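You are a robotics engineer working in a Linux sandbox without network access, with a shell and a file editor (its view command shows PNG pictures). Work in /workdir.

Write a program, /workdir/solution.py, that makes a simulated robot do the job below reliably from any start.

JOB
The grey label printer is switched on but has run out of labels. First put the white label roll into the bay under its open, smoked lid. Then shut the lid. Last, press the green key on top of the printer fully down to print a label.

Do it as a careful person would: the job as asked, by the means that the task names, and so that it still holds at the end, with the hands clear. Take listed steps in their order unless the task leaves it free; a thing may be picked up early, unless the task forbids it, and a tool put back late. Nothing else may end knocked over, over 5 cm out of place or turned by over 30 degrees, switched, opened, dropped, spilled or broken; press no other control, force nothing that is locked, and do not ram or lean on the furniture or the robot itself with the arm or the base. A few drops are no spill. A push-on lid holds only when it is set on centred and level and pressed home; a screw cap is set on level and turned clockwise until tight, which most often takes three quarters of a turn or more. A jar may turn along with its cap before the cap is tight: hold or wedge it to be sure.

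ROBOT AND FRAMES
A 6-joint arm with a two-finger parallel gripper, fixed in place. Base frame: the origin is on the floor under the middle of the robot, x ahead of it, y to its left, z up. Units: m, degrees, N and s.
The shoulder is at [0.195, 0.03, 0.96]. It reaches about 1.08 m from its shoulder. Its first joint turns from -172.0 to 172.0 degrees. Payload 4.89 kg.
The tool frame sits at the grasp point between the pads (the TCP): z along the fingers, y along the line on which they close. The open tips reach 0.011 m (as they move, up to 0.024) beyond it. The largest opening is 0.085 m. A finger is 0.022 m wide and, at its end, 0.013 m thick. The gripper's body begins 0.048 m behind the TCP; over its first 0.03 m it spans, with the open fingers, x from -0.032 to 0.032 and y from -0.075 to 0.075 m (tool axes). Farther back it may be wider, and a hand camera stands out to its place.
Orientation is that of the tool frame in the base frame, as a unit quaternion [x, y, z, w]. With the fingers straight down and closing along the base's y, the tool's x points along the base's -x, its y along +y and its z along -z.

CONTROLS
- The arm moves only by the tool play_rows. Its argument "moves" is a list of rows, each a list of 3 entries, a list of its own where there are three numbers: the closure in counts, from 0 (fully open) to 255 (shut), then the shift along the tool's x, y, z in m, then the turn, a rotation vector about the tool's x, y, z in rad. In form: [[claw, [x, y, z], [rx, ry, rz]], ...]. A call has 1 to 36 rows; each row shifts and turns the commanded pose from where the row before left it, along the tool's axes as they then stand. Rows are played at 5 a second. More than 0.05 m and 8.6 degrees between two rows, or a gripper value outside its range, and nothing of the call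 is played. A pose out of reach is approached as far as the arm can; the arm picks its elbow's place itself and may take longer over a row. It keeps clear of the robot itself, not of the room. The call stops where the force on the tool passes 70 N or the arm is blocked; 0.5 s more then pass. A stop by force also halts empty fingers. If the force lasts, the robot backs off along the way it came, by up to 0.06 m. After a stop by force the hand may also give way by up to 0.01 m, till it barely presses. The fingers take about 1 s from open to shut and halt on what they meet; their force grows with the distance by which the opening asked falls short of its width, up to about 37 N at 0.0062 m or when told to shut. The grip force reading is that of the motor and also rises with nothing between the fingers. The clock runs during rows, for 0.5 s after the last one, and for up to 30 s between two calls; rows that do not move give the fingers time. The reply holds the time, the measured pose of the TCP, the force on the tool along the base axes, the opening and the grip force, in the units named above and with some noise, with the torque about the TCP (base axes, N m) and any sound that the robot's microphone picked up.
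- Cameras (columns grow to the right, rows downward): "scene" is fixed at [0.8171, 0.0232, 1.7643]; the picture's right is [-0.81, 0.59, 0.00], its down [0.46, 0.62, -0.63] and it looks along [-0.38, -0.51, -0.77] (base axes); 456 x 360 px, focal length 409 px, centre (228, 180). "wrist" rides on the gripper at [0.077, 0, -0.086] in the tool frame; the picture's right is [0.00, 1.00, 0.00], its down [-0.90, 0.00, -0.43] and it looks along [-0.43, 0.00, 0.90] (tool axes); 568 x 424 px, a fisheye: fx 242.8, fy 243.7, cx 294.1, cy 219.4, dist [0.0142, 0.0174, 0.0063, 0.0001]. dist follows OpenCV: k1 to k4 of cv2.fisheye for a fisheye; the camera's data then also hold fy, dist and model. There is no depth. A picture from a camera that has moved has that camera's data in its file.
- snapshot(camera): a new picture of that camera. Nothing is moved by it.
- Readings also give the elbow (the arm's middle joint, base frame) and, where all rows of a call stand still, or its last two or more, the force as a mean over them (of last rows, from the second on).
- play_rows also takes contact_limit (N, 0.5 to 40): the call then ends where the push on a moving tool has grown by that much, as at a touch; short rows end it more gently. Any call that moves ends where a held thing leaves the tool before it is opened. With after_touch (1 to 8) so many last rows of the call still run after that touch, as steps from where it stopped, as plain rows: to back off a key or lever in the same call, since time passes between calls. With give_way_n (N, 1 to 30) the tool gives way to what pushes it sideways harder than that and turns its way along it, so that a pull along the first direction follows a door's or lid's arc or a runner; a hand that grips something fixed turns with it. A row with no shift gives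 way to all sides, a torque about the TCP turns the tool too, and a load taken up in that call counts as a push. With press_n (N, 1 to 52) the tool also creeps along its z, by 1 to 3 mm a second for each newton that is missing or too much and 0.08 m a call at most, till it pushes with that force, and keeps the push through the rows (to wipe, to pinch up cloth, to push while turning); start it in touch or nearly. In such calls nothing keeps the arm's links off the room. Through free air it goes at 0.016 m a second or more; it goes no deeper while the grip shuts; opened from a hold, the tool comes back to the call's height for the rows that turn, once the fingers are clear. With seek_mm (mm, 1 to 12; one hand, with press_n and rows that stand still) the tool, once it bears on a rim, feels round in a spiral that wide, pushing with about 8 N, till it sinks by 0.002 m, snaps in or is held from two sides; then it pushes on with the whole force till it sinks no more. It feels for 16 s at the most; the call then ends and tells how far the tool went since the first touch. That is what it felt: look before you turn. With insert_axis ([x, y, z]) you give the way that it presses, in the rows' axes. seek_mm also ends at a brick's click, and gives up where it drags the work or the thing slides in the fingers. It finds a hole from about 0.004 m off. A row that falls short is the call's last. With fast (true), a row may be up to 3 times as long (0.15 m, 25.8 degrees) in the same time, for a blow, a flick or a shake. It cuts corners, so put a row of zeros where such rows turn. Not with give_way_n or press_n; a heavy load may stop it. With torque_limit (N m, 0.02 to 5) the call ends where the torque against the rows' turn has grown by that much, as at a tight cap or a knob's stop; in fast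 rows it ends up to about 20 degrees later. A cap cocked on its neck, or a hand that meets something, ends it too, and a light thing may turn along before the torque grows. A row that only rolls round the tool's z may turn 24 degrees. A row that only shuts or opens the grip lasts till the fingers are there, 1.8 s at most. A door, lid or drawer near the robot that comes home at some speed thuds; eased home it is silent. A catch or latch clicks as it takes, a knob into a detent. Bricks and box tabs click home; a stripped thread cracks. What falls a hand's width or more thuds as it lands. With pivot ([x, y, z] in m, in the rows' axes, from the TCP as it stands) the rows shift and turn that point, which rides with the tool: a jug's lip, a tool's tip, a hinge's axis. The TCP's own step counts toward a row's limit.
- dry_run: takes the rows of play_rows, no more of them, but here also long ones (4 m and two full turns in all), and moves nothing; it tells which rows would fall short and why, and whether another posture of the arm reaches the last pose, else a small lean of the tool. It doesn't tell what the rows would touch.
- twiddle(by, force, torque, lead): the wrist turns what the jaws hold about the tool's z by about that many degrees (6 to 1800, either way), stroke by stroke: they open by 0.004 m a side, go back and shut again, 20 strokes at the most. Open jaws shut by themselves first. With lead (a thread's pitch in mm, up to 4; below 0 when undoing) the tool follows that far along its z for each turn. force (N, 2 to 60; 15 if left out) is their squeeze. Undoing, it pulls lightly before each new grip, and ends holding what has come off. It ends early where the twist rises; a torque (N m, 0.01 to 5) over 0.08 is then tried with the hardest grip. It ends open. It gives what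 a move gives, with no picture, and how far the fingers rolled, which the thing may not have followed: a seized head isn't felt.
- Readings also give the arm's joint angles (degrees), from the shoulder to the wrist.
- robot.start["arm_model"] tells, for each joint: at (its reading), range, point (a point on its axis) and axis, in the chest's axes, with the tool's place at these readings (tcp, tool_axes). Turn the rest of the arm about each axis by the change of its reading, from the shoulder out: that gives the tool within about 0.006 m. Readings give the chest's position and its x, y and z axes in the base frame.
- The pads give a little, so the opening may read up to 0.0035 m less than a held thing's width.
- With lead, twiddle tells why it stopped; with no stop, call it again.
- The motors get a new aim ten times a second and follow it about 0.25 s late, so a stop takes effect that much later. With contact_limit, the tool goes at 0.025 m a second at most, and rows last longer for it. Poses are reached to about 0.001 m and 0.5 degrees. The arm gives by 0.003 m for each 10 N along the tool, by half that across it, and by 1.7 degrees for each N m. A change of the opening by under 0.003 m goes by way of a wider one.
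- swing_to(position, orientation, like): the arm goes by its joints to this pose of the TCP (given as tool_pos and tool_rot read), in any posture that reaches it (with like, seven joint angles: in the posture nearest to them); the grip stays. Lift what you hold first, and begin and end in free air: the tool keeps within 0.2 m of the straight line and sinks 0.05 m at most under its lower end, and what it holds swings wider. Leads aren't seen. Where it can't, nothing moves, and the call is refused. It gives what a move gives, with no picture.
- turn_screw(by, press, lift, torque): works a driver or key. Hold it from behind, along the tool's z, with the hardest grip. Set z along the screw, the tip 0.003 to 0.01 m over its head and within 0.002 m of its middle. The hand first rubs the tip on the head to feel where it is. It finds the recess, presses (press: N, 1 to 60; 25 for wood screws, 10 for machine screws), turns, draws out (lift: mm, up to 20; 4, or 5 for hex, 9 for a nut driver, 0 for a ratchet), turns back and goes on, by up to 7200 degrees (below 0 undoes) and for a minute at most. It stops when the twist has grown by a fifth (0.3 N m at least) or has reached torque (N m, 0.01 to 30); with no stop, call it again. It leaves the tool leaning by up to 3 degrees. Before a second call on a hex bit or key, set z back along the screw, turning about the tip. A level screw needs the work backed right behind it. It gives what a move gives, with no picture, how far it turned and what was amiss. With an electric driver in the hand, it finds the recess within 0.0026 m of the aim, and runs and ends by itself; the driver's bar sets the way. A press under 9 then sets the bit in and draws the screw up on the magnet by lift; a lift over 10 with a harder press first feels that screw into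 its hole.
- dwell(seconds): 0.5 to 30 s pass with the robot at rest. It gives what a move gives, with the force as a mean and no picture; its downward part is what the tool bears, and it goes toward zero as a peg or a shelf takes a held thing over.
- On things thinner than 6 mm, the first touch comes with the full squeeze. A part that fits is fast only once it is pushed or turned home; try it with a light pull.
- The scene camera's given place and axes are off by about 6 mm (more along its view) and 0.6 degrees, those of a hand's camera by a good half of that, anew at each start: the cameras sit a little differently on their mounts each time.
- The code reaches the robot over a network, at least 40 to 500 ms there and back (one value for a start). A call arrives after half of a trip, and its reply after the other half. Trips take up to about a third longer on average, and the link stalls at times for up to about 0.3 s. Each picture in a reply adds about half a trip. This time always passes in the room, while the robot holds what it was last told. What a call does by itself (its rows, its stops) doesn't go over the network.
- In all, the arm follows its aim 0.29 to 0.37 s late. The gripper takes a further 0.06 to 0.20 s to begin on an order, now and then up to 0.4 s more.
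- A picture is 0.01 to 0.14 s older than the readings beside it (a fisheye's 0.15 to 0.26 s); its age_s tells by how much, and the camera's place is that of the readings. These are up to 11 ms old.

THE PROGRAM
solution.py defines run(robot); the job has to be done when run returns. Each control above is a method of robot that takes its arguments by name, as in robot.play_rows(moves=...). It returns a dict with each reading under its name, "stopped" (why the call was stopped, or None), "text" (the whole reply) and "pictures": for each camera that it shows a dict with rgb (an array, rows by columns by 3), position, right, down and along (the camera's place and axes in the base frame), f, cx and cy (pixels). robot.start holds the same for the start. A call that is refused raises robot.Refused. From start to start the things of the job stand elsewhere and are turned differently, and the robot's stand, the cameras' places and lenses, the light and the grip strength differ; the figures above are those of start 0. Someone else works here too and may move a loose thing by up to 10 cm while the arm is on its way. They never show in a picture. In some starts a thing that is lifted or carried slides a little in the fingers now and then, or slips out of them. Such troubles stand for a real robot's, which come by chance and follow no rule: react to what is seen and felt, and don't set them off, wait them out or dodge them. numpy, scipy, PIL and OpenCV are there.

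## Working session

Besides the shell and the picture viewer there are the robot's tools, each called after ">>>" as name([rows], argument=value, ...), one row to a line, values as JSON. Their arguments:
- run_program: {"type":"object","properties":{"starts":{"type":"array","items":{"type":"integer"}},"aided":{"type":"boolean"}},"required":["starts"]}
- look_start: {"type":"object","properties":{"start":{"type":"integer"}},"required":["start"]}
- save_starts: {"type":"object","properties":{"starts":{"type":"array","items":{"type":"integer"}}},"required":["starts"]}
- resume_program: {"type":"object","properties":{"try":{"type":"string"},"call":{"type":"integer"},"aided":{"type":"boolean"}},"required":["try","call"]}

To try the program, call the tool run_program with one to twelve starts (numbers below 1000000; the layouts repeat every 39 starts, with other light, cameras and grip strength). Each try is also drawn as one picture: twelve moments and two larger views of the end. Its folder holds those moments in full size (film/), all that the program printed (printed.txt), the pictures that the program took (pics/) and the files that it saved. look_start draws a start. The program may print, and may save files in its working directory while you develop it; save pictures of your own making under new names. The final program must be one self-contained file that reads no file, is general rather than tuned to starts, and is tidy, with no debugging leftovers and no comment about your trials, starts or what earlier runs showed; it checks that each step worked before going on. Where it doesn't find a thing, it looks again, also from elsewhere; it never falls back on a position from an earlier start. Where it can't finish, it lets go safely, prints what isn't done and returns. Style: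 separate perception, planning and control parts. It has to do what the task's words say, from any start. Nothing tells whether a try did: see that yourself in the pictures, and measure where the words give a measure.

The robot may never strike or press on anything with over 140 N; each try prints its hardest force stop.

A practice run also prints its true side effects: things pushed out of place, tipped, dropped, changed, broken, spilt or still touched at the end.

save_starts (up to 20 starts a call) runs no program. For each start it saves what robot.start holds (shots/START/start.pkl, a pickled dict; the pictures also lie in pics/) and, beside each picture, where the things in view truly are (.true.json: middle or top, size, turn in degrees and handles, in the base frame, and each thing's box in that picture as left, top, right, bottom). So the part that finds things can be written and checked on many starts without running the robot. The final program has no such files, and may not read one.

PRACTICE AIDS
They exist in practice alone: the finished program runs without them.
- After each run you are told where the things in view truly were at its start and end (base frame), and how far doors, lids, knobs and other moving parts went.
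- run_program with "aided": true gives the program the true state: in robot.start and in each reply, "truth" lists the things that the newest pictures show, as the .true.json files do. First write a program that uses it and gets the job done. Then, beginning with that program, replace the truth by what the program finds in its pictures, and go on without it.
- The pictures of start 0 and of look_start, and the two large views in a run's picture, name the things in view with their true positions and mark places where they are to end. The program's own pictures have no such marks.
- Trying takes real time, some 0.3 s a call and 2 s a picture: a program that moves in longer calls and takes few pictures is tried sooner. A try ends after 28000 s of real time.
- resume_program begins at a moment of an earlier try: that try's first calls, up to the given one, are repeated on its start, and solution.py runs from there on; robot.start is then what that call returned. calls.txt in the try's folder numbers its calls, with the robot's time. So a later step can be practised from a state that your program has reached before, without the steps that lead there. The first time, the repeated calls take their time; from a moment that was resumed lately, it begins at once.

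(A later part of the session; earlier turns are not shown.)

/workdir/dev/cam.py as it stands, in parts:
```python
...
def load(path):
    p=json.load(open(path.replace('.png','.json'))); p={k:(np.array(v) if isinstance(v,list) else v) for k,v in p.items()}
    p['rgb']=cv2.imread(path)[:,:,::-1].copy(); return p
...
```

View /workdir/dev/t.png

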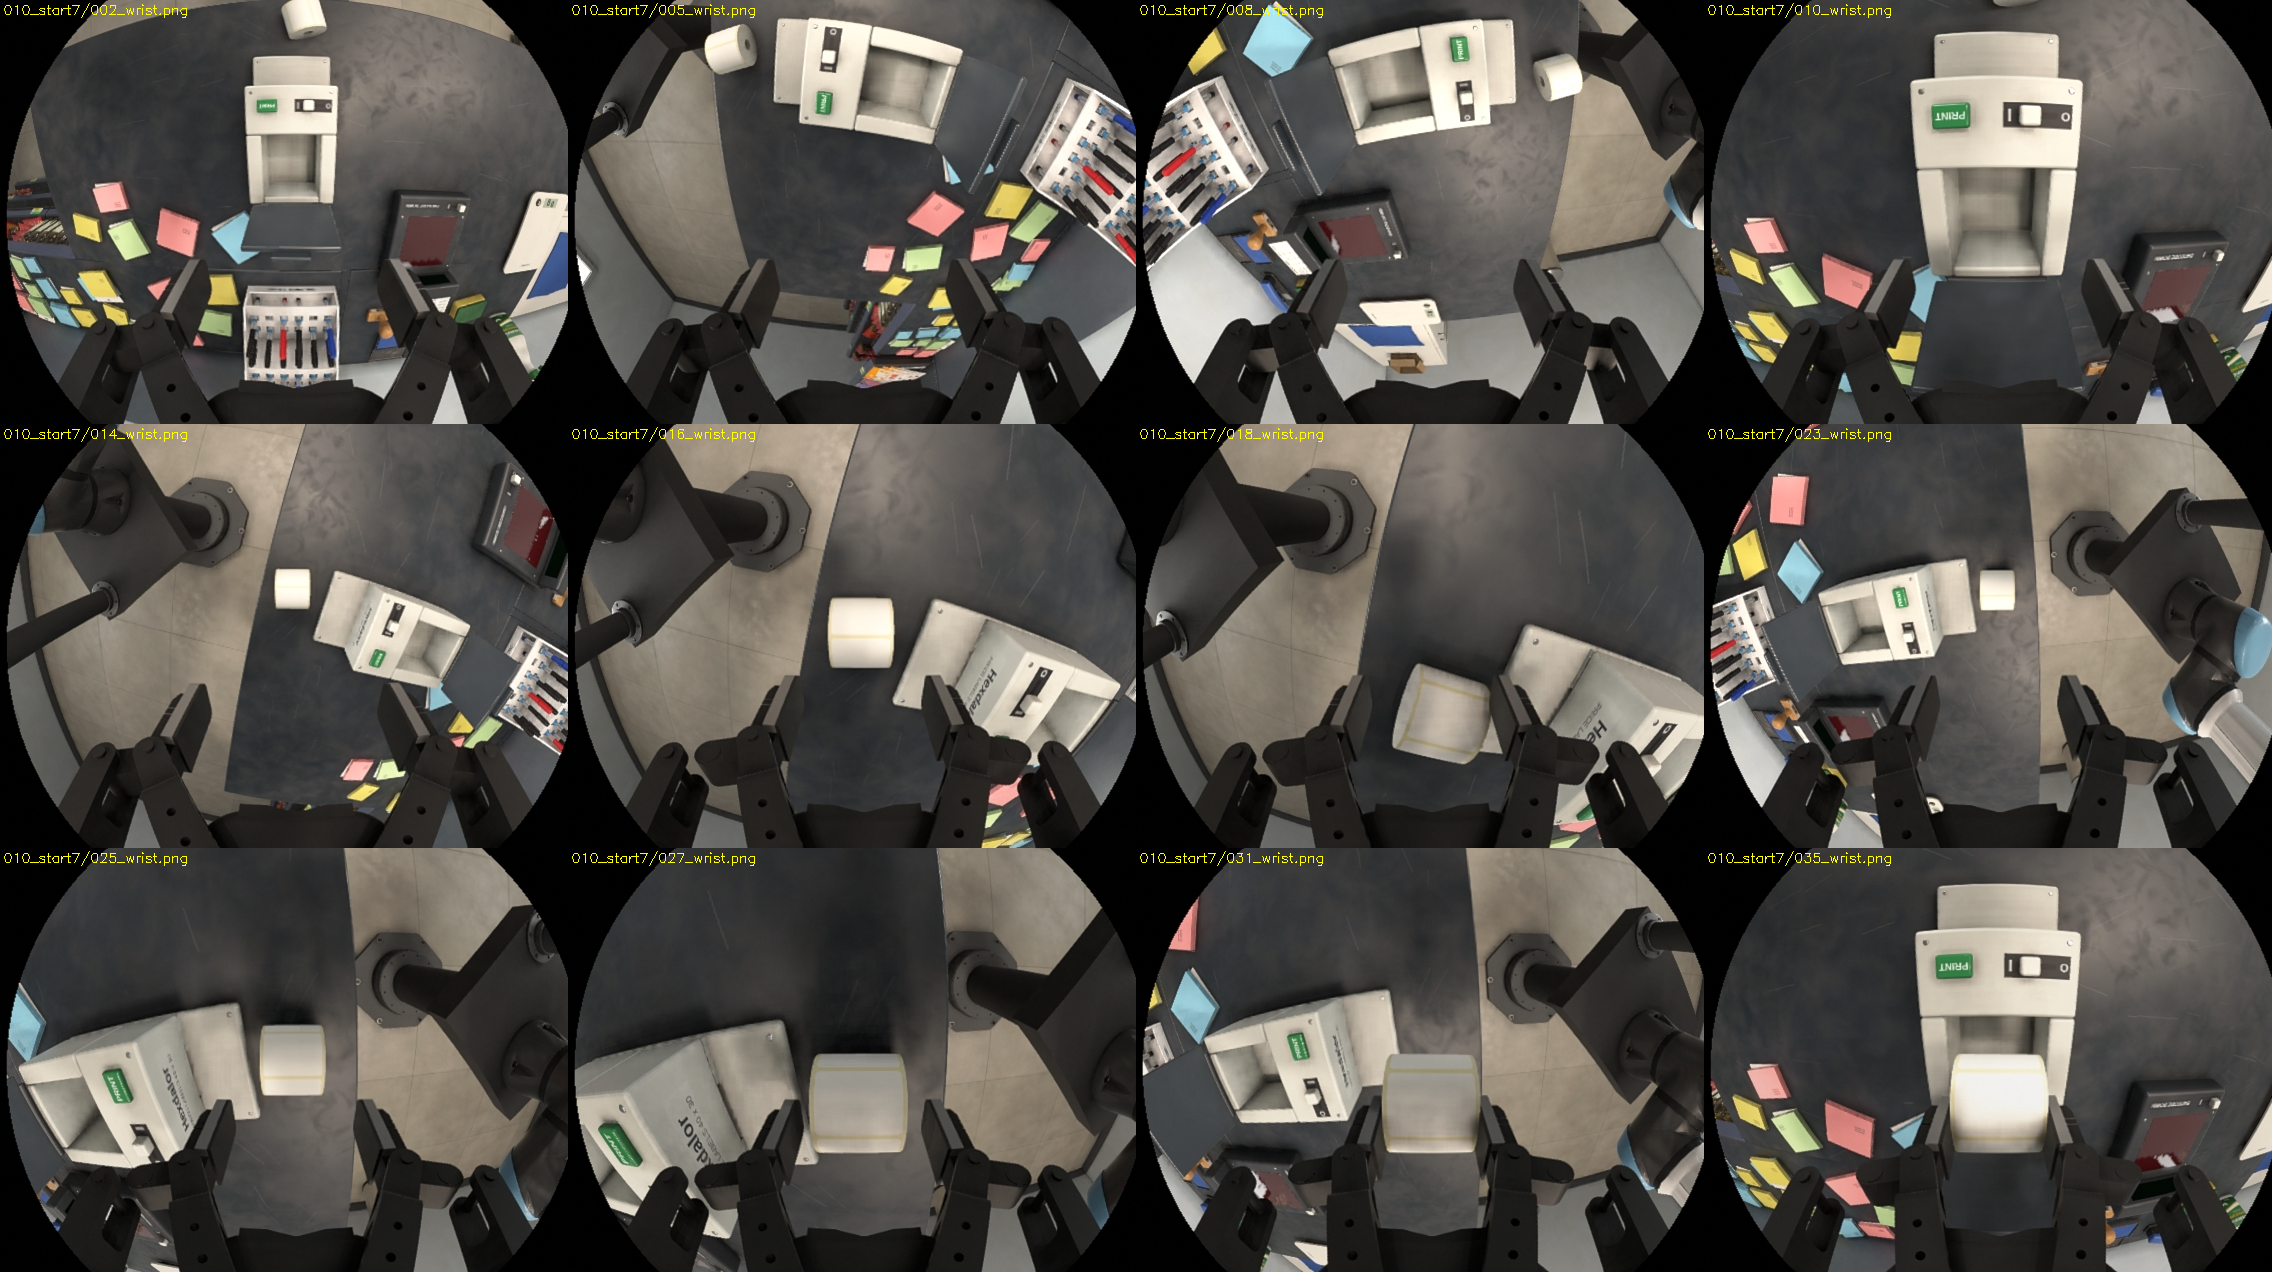

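```bash
cd /workdir; ls; ls dev runs; cat dev/cam.py; cat dev/head.py; cat solution.py | tail -120
```

```text
dev
pics
runs
shots
solution.py
start0
dev:
cam.py
hand.py
head.py
lay.py
m1.py
sheet0.png
sheet1.png
sheet2.png
sheet3.png
summ.py
t.png
t2.png
tile.py

runs:
003_start1
004_start1
005_start1
006_start12
007_start12
008_start26
009_start26
010_start0
010_start19
010_start20
010_start29
010_start3
010_start34
010_start35
010_start7
import numpy as np, cv2, json, pickle
def load(path):
    p=json.load(open(path.replace('.png','.json'))); p={k:(np.array(v) if isinstance(v,list) else v) for k,v in p.items()}
    p['rgb']=cv2.imread(path)[:,:,::-1].copy(); return p
def project(p,X):
    d=np.asarray(X,float)-p['position']; x=d@p['right']; y=d@p['down']; z=d@p['along']
    if 'dist' in p:
        r=np.hypot(x,y); th=np.arctan2(r,z); k=p['dist']; t2=th*th
        s=th*(1+t2*(k[0]+t2*(k[1]+t2*(k[2]+t2*k[3]))))/np.maximum(r,1e-9)
        return np.stack([p['cx']+p['f']*x*s,p['cy']+p['fy']*y*s],-1)
    return np.stack([p['cx']+p['f']*x/z,p['cy']+p['f']*y/z],-1)
def rect(p,O,a,b,ra,rb,res):
    A=np.arange(ra[0],ra[1],res);B=np.arange(rb[0],rb[1],res)
    X=O+A[None,:,None]*a+B[:,None,None]*b
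    uv=project(p,X).astype(np.float32)
    return cv2.remap(p['rgb'],uv[...,0],uv[...,1],cv2.INTER_CUBIC)
def grid(im,ra,rb,res,step=0.01):
    im=im.copy()
    for v in np.arange(np.ceil(ra[0]/step)*step,ra[1],step):
        u=min(im.shape[1]-1,int(round((v-ra[0])/res))); im[:,u]=im[:,u]*0.7+np.array([255,0,0])*0.3
        cv2.putText(im,'%d'%round(v*1000),(u-10,10),0,0.35,(255,255,0),1)
    for v in np.arange(np.ceil(rb[0]/step)*step,rb[1],step):
        u=int(round((v-rb[0])/res)); 
        if u<im.shape[0]: im[u]=im[u]*0.7+np.array([255,0,0])*0.3
        cv2.putText(im,'%d'%round(v*1000),(0,u),0,0.35,(255,255,0),1)
    return im
import numpy as np, pickle
from scipy.spatial.transform import Rotation as Rot
np.set_printoptions(precision=4,suppress=True,linewidth=200)
def pose(r): return np.array(r['tool_pos']), Rot.from_quat(r['tool_rot'])
def down(heading, tilt=0.0):
    h=np.array([np.cos(heading),np.sin(heading),0]); z=np.array([0,0,-1.]); x=-h
    R=Rot.from_matrix(np.column_stack([x,np.cross(z,x),z]))
    return R*Rot.from_rotvec([0,tilt,0])
def rows_to(p0,R0,p1,R1,claw,step=0.045,ang=8.0):
    rv=(R0.inv()*R1).as_rotvec()
    n=int(max(1,np.ceil(np.linalg.norm(p1-p0)/step),np.ceil(np.degrees(np.linalg.norm(rv))/ang)))
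    rows=[];R=R0
    for i in range(n):
        rows.append([claw,R.inv().apply((p1-p0)/n).tolist(),(rv/n).tolist()]);R=R*Rot.from_rotvec(rv/n)
    return rows
Z=lambda c:[c,[0,0,0],[0,0,0]]
ex=np.array([-1,-1,0])/2**.5; ey=np.array([1,-1,0])/2**.5; H=-np.pi/4
class A:
    def __init__(s,robot):
        s.robot=robot; s.r=robot.start; s.claw=0; s.cp,s.cR=pose(s.r)
        s.T={t['name']:t for t in s.r['truth']}
        key=np.array(s.T['print key']['handles'][0]); s.C=key-0.028*ex+0.025*ey; s.C[2]=0.92
    def P(s,x,y,z): return s.C+x*ex+y*ey+np.array([0,0,z])
    def show(s,tag,p=None,R=None):
        q,Q=pose(s.r); d=q-s.C
        print(tag,'t',s.r['t'],'loc',np.round(np.array([d@ex,d@ey,d[2]])*1000,1),'err',None if p is None else np.round((q-p)*1000,1),None if R is None else np.round(np.degrees((R.inv()*Q).as_rotvec()),2),'F',s.r['contact_force'],s.r.get('mean force'),'M',s.r['moment'],'gap',s.r['finger_gap'],s.r['grip_force'],s.r['stopped'],[ (k,v) for k,v in s.r.items() if k not in ('t','tool_pos','tool_rot','contact_force','mean force','moment','finger_gap','grip_force','stopped','text','pictures','truth','joint angles','elbow','chest position','chest axes',"joints allow a turn about the tool's z of")])
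    def go(s,p,R,claw=None,zeros=0,tag='go',step=0.045,**kw):
        if claw is not None: s.claw=claw
        p0,R0=s.cp,s.cR; p=np.array(p)
        s.r=s.robot.play_rows(moves=rows_to(p0,R0,p,R,s.claw,step)+[Z(s.claw)]*zeros,**kw); s.show(tag,p,R)
        s.cp,s.cR=p,R
        if s.r['stopped']:
            d=p-p0; f=np.clip((pose(s.r)[0]-p0)@d/(d@d),0,1); s.cp=p0+f*d; s.cR=R0*Rot.from_rotvec(f*(R0.inv()*R).as_rotvec())
    def dwell(s,t=0.5,p=None,R=None):
        s.r=s.robot.dwell(seconds=t); s.show('  dwell',p,R)
    def grip(s,c):
        s.claw=c; s.r=s.robot.play_rows(moves=[Z(c)]); s.show('grip %d'%c)
    def snap(s,cam='wrist'):
        q=s.robot.snapshot(camera=cam)
        for t in q.get('truth',[]):
            if t['name']=='label printer lid': print('   lid',t['now'])
            if t['name']=='roll bay': d=np.array(t['top'])-s.C; print('   bay',np.round(np.array([d@ex,d@ey,d[2]])*1000),t['yaw'])
            if t['name']=='label roll': d=np.array(t['centre'])-s.C; print('   roll',np.round(np.array([d@ex,d@ey,d[2]])*1000),t['yaw'],t['tilt'])
        return q
import numpy as np, pickle
from scipy.spatial.transform import Rotation as Rot
np.set_printoptions(precision=4,suppress=True,linewidth=200)
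def pose(r): return np.array(r['tool_pos']), Rot.from_quat(r['tool_rot'])
def down(heading, tilt=0.0):
    h=np.array([np.cos(heading),np.sin(heading),0]); z=np.array([0,0,-1.]); x=-h
    R=Rot.from_matrix(np.column_stack([x,np.cross(z,x),z]))
    return R*Rot.from_rotvec([0,tilt,0])
def rows_to(p0,R0,p1,R1,claw,step=0.045,ang=8.0):
    rv=(R0.inv()*R1).as_rotvec()
    n=int(max(1,np.ceil(np.linalg.norm(p1-p0)/step),np.ceil(np.degrees(np.linalg.norm(rv))/ang)))
    rows=[];R=R0
    for i in range(n):
        rows.append([claw,R.inv().apply((p1-p0)/n).tolist(),(rv/n).tolist()]);R=R*Rot.from_rotvec(rv/n)
    return rows
Z=lambda c:[c,[0,0,0],[0,0,0]]
ex=np.array([-1,-1,0])/2**.5; ey=np.array([1,-1,0])/2**.5; H=-np.pi/4
class A:
    def __init__(s,robot):
        s.robot=robot; s.r=robot.start; s.claw=0; s.cp,s.cR=pose(s.r)
        s.T={t['name']:t for t in s.r['truth']}
        key=np.array(s.T['print key']['handles'][0]); s.C=key-0.028*ex+0.025*ey; s.C[2]=0.92
    def P(s,x,y,z): return s.C+x*ex+y*ey+np.array([0,0,z])
    def show(s,tag,p=None,R=None):
        q,Q=pose(s.r); d=q-s.C
        print(tag,'t',s.r['t'],'loc',np.round(np.array([d@ex,d@ey,d[2]])*1000,1),'err',None if p is None else np.round((q-p)*1000,1),None if R is None else np.round(np.degrees((R.inv()*Q).as_rotvec()),2),'F',s.r['contact_force'],s.r.get('mean force'),'M',s.r['moment'],'gap',s.r['finger_gap'],s.r['grip_force'],s.r['stopped'],[ (k,v) for k,v in s.r.items() if k not in ('t','tool_pos','tool_rot','contact_force','mean force','moment','finger_gap','grip_force','stopped','text','pictures','truth','joint angles','elbow','chest position','chest axes',"joints allow a turn about the tool's z of")])
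    def go(s,p,R,claw=None,zeros=0,tag='go',step=0.045,**kw):
        if claw is not None: s.claw=claw
        p0,R0=s.cp,s.cR; p=np.array(p)
        s.r=s.robot.play_rows(moves=rows_to(p0,R0,p,R,s.claw,step)+[Z(s.claw)]*zeros,**kw); s.show(tag,p,R)
        s.cp,s.cR=p,R
        if s.r['stopped']:
            d=p-p0; f=np.clip((pose(s.r)[0]-p0)@d/(d@d),0,1); s.cp=p0+f*d; s.cR=R0*Rot.from_rotvec(f*(R0.inv()*R).as_rotvec())
    def dwell(s,t=0.5,p=None,R=None):
        s.r=s.robot.dwell(seconds=t); s.show('  dwell',p,R)
    def grip(s,c):
        s.claw=c; s.r=s.robot.play_rows(moves=[Z(c)]); s.show('grip %d'%c)
    def snap(s,cam='wrist'):
        q=s.robot.snapshot(camera=cam)
        for t in q.get('truth',[]):
            if t['name']=='label printer lid': print('   lid',t['now'])
            if t['name']=='roll bay': d=np.array(t['top'])-s.C; print('   bay',np.round(np.array([d@ex,d@ey,d[2]])*1000),t['yaw'])
            if t['name']=='label roll': d=np.array(t['centre'])-s.C; print('   roll',np.round(np.array([d@ex,d@ey,d[2]])*1000),t['yaw'],t['tilt'])
        return q
def path(a,pts,R,tag,**kw):
    rows=[];p0,R0=a.cp,a.cR
    for p in pts:
        rows+=rows_to(p0,R0,p,R,a.claw); p0,R0=p,R
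    a.r=a.robot.play_rows(moves=rows,**kw); a.cp,a.cR=p0,R0; a.show(tag,p0,R0)
def run(robot):
    a=A(robot); P=a.P; R=down(H); log=[]
    def snap(tag):
        q=robot.snapshot(camera='wrist'); log.append((tag,a.r['t'],a.r['tool_pos'],a.r['tool_rot'],q['pictures']['wrist'],q['truth']))
        pickle.dump(log,open('log.pkl','wb'))
        for t in q['truth']:
            if t['name'] in('label roll','print key'): print('    ',tag,t['name'],t['centre'],t.get('yaw'),t.get('tilt'))
            a.T[t['name']]=t
        key=np.array(a.T['print key']['handles'][0]); C=key-0.028*ex+0.025*ey; C[2]=0.92
        if np.linalg.norm(C-a.C)>0.003: print('PRINTER MOVED',C-a.C); a.C=C
    def look(cam,R,tag):
        a.go(cam-R.apply([0.077,0,-0.086]),R,zeros=2,tag=tag); snap(tag)
    look(P(0,-0.02,0.38),R,'cal0')
    look(P(-0.05,0,0.33),down(H-1.4,-0.3),'cal1')
    look(P(0.05,0,0.33),down(H+1.4,-0.3),'cal2')
    look(P(0,-0.03,0.24),down(H,0.0),'cal3')
    a.go(P(0,0,0.27),R)
    for k in range(3):
        roll=np.array(a.T['label roll']['centre']); ry=np.radians(a.T['label roll']['yaw'])
        h=ry+np.pi/2; h=(h-H+np.pi/2)%np.pi-np.pi/2+H
        d=roll-a.C
        if d@ey>0.1 and d@ex>-0.16 and np.array([np.cos(h),np.sin(h),0])@ex<0: h+=np.pi
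        a.go(roll+[0,0,0.24],down(h),zeros=2); snap('roll_hi')
        if np.linalg.norm(roll-a.T['label roll']['centre'])>0.004: print('ROLL MOVED'); continue
        a.go(roll+[0,0,0.09],down(h),claw=70,zeros=2); snap('roll_lo')
        if np.linalg.norm(roll-a.T['label roll']['centre'])>0.004: print('ROLL MOVED'); continue
        g=roll.copy(); g[2]=0.971-0.017+0.022
        a.go(g,down(h),step=0.015,zeros=2); snap('roll_at')
        if np.linalg.norm(roll-a.T['label roll']['centre'])>0.004: print('ROLL MOVED'); a.go(roll+[0,0,0.2],down(h)); continue
        break
    a.grip(255)
    z=0.27 if d@ey>0.1 else 0.18
    g[2]=0.92+z; a.go(g,down(h),zeros=2,step=0.03); snap('held')
    if a.r['finger_gap']<0.03: return
    a.go(P(0,0.0,z),R,step=0.03)
    if a.r['finger_gap']<0.03: a.dwell(2); snap('lost'); return
    a.go(P(0,0.044,0.16),R,zeros=2,step=0.02); snap('over_bay')
    if a.r['finger_gap']<0.03: return
    a.go(P(0,0.044,0.11),R,step=0.01)
    a.go(P(0,0.044,0.086),R,step=0.004,contact_limit=3)
    a.grip(118)
    a.go(P(0,0.044,0.13),R,step=0.01)
    a.go(P(0,0.05,0.21),R,claw=0,zeros=3); snap('loaded')
    a.go(P(0,0.145,0.23),R,claw=255,zeros=3); snap('behind')
    def tip(ang,r=0.072,n=0.004):
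        t=np.radians(ang); y=0.1-r*np.cos(t)+n*np.sin(t); z=0.082+r*np.sin(t)+n*np.cos(t)
        return P(0,y+0.011,z+0.024)
    a.go(P(0,0.145,tip(95)[2]-0.92),R,step=0.02)
    path(a,[tip(x) for x in np.linspace(105,8,20)],R,'arc')
    a.go(tip(0)-[0,0,0.008],R,step=0.002,contact_limit=6)
    a.go(P(0,0.03,0.18),R,zeros=2); snap('shut')
    a.go(P(0.028,-0.025,0.118),R,step=0.02)
    a.go(P(0.028,-0.025,0.098),R,step=0.002,contact_limit=3)
    a.r=robot.play_rows(moves=[Z(255)]*6,press_n=10); a.show('press'); print(a.r['text'].split('\n')[-2:])
    a.cp=pose(a.r)[0]
    a.go(P(0.028,-0.025,0.2),R); a.go(P(0.028,-0.025,0.22),R,step=0.005)
```

View /workdir/start0/pics/000_scene.png

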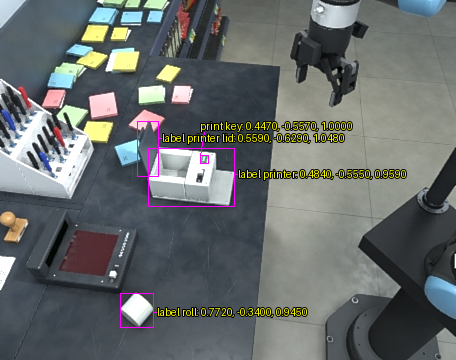

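View /workdir/start0/pics/000_wrist.png

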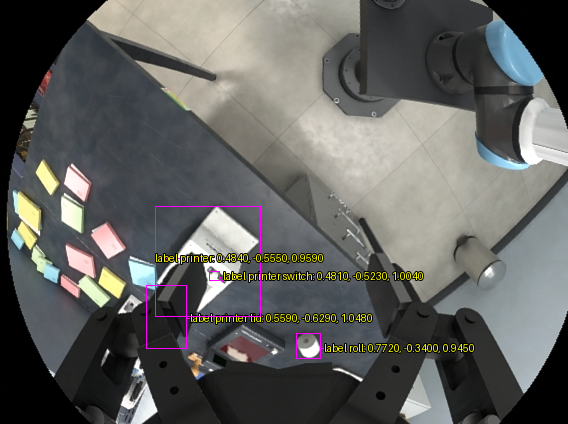

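```bash
cd /workdir; cat dev/tile.py; cat dev/lay.py; ls runs/010_start3 runs/010_start3/pics; cat shots/0/pics/000_scene.true.json | head -c 3000; python -c "
import pickle
s=pickle.load(open('shots/0/start.pkl','rb'))
print(s.keys()); print({k:(v if k!='rgb' else v.shape) for k,v in s['pictures']['wrist'].items()}); print(s['arm_model'])"
```

```text
import sys,cv2,numpy as np
out=sys.argv[1]; cols=int(sys.argv[2]); ims=[cv2.imread(f) for f in sys.argv[3:]]
h=max(i.shape[0] for i in ims); w=max(i.shape[1] for i in ims)
T=[]
for f,i in zip(sys.argv[3:],ims):
    t=np.zeros((h,w,3),np.uint8); t[:i.shape[0],:i.shape[1]]=i; cv2.putText(t,'/'.join(f.split('/')[-3:]).replace('pics/',''),(3,14),0,0.45,(0,255,255),1); T.append(t)
while len(T)%cols: T.append(T[0]*0)
cv2.imwrite(out,np.vstack([np.hstack(T[r:r+cols]) for r in range(0,len(T),cols)]))
import json,numpy as np,cv2
ex=np.array([-1,-1,0])/2**.5; ey=np.array([1,-1,0])/2**.5
im=np.full((900,1300,3),255,np.uint8)
px=lambda x,y:(int(200-x*1500),int(400+y*1500))
def poly(pts,c): cv2.polylines(im,[np.array([px(*p) for p in pts])],True,c,1)
poly([(-.055,-.1),(.055,-.1),(.055,.1),(-.055,.1)],(0,0,0)); poly([(-.053,-.048),(.053,-.048),(.053,.115),(-.053,.115)],(0,0,0))
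poly([(-.245-.07,.196-.1),(-.245+.07,.196-.1),(-.245+.07,.196+.1),(-.245-.07,.196+.1)],(0,0,255))
for i in range(39):
    T={}
    for c in ('scene','wrist'):
        for t in json.load(open(f'shots/{i}/pics/000_{c}.true.json'))['things']: T.setdefault(t['name'],t)
    C=np.array(T['print key']['handles'][0])-0.028*ex+0.025*ey
    d=np.array(T['label roll']['centre'])-C; a=np.radians(T['label roll']['yaw']+135)
    x,y=d@ex,d@ey
    print(i,np.round(C[:2],3),round(x*1000),round(y*1000),round(np.degrees(a))%180, T['label printer lid']['axis'])
    u=np.array([np.cos(a),np.sin(a)]);v=np.array([-u[1],u[0]]);c=np.array([x,y])
    poly([c+u*.0215*s+v*.0255*t for s,t in((1,1),(1,-1),(-1,-1),(-1,1))],(0,128,0)); cv2.line(im,px(*(c-u*.07)),px(*(c+u*.07)),(255,0,0)); cv2.putText(im,str(i),px(x,y),0,0.5,(0,0,0))
cv2.imwrite('dev/t.png',im)
a=[cv2.resize(cv2.imread(f)[y:y+h,x:x+w],None,fx=s,fy=s,interpolation=cv2.INTER_CUBIC) for f,x,y,w,h,s in [('shots/12/pics/000_scene.png',290,210,100,140,5),('shots/26/pics/000_scene.png',290,220,100,140,5),('shots/35/pics/000_scene.png',220,220,100,140,5),('shots/14/pics/000_scene.png',270,40,200,280,2.5)]]
cv2.imwrite('dev/t2.png',np.clip((np.hstack(a)/255.)**0.6*255,0,255).astype(np.uint8))
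runs/010_start3:
calls.txt
film
film.png
log.pkl
pics
printed.txt
solution.py

runs/010_start3/pics:
000_scene.json
000_scene.png
000_wrist.json
000_wrist.png
002_wrist.json
002_wrist.png
005_wrist.json
005_wrist.png
008_wrist.json
008_wrist.png
010_wrist.json
010_wrist.png
014_wrist.json
014_wrist.png
016_wrist.json
016_wrist.png
018_wrist.json
018_wrist.png
022_wrist.json
022_wrist.png
026_wrist.json
026_wrist.png
033_wrist.json
033_wrist.png
036_wrist.json
036_wrist.png
042_wrist.json
042_wrist.png
{"time_s": 0.0, "things": [{"name": "label roll", "centre": [0.772, -0.34, 0.945], "size": [0.043, 0.051, 0.051], "yaw": -163.0, "tilt": 0, "foot_top_z": [0.92, 0.971], "box": [120, 293, 153, 327]}, {"name": "label printer lid", "centre": [0.559, -0.629, 1.048], "handles": [[0.566, -0.636, 1.099]], "moves": "turns", "axis": [0.71, 0.71, 0.0], "pivot": [0.555, -0.626, 1.002], "now": 95.0, "shut_open": [0.0, 105.0], "box": [137, 121, 158, 176]}, {"name": "print key", "centre": [0.447, -0.557, 1.0], "handles": [[0.447, -0.557, 1.003]], "moves": "slides", "axis": [0.0, 0.0, -1.0], "now": -0.0, "shut_open": [0.0, 0.002], "box": [200, 155, 208, 163]}, {"name": "label printer switch", "centre": [0.481, -0.523, 1.004], "handles": [[0.481, -0.523, 1.004]], "moves": "slides", "axis": [-0.71, -0.71, 0.0], "now": 0.012, "shut_open": [0.0, 0.012]}, {"name": "label printer", "centre": [0.484, -0.555, 0.959], "size": [0.11, 0.2, 0.078], "yaw": -135.0, "tilt": 0, "foot_top_z": [0.92, 0.998], "box": [148, 148, 234, 206]}]}dict_keys(['stopped', 'text', 't', 'tool_pos', 'tool_rot', 'contact_force', 'moment', 'finger_gap', 'grip_force', 'joint angles', 'elbow', 'chest position', 'chest axes', 'pictures', 'arm_model'])
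{'position': array([ 0.2057, -0.38  ,  1.341 ]), 'right': array([8.e-04, 1.e+00, 5.e-04]), 'down': array([ 9.029e-01, -9.000e-04,  4.300e-01]), 'along': array([ 4.300e-01,  2.000e-04, -9.029e-01]), 'f': 242.8, 'cx': 294.1, 'cy': 219.4, 'fy': 243.7, 'dist': array([0.0142, 0.0174, 0.0063, 0.0001]), 'model': 'fisheye', 'age_s': 0.202, 'rgb': (424, 568, 3)}
{'at': [-77.29, -7.34, 0.0, 80.15, 72.81, 90.0, -77.3], 'range': [[-170.0, 170.0], [-95.0, 112.0], [0.0, 0.0], [2.0, 164.0], [-66.0, 273.0], [-170.0, 170.0], [-175.0, 175.0]], 'point': [[0.06, 0.0, 0.0], [0.1946, 0.0304, 0.0], [0.1946, 0.0304, 0.0], [0.0549, 0.0545, 0.4215], [0.1373, -0.3108, 0.5374], [0.2612, -0.2829, 0.5374], [0.2831, -0.3804, 0.4374]], 'axis': [[0.0, 0.0, 1.0], [0.9755, 0.22, 0.0], [0.0, 0.0, 0.0], [0.9755, 0.22, 0.0], [-0.9755, -0.22, 0.0], [-0.22, 0.9755, -0.0001], [0.0, -0.0001, -1.0]], 'slides': [False, False, False, False, False, False, False], 'tcp': [0.2831, -0.3804, 0.2953], 'tool_axes': [[-1.0, -0.0002, 0.0], [-0.0002, 1.0, -0.0001], [0.0, -0.0001, -1.0]]}
```

```bash
cd /workdir; python dev/tile.py dev/t.png 3 runs/010_start3/pics/{002,005,008,010,014,016,018,022,026,033,036,042}_wrist.png
```

```text
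(no output)
```

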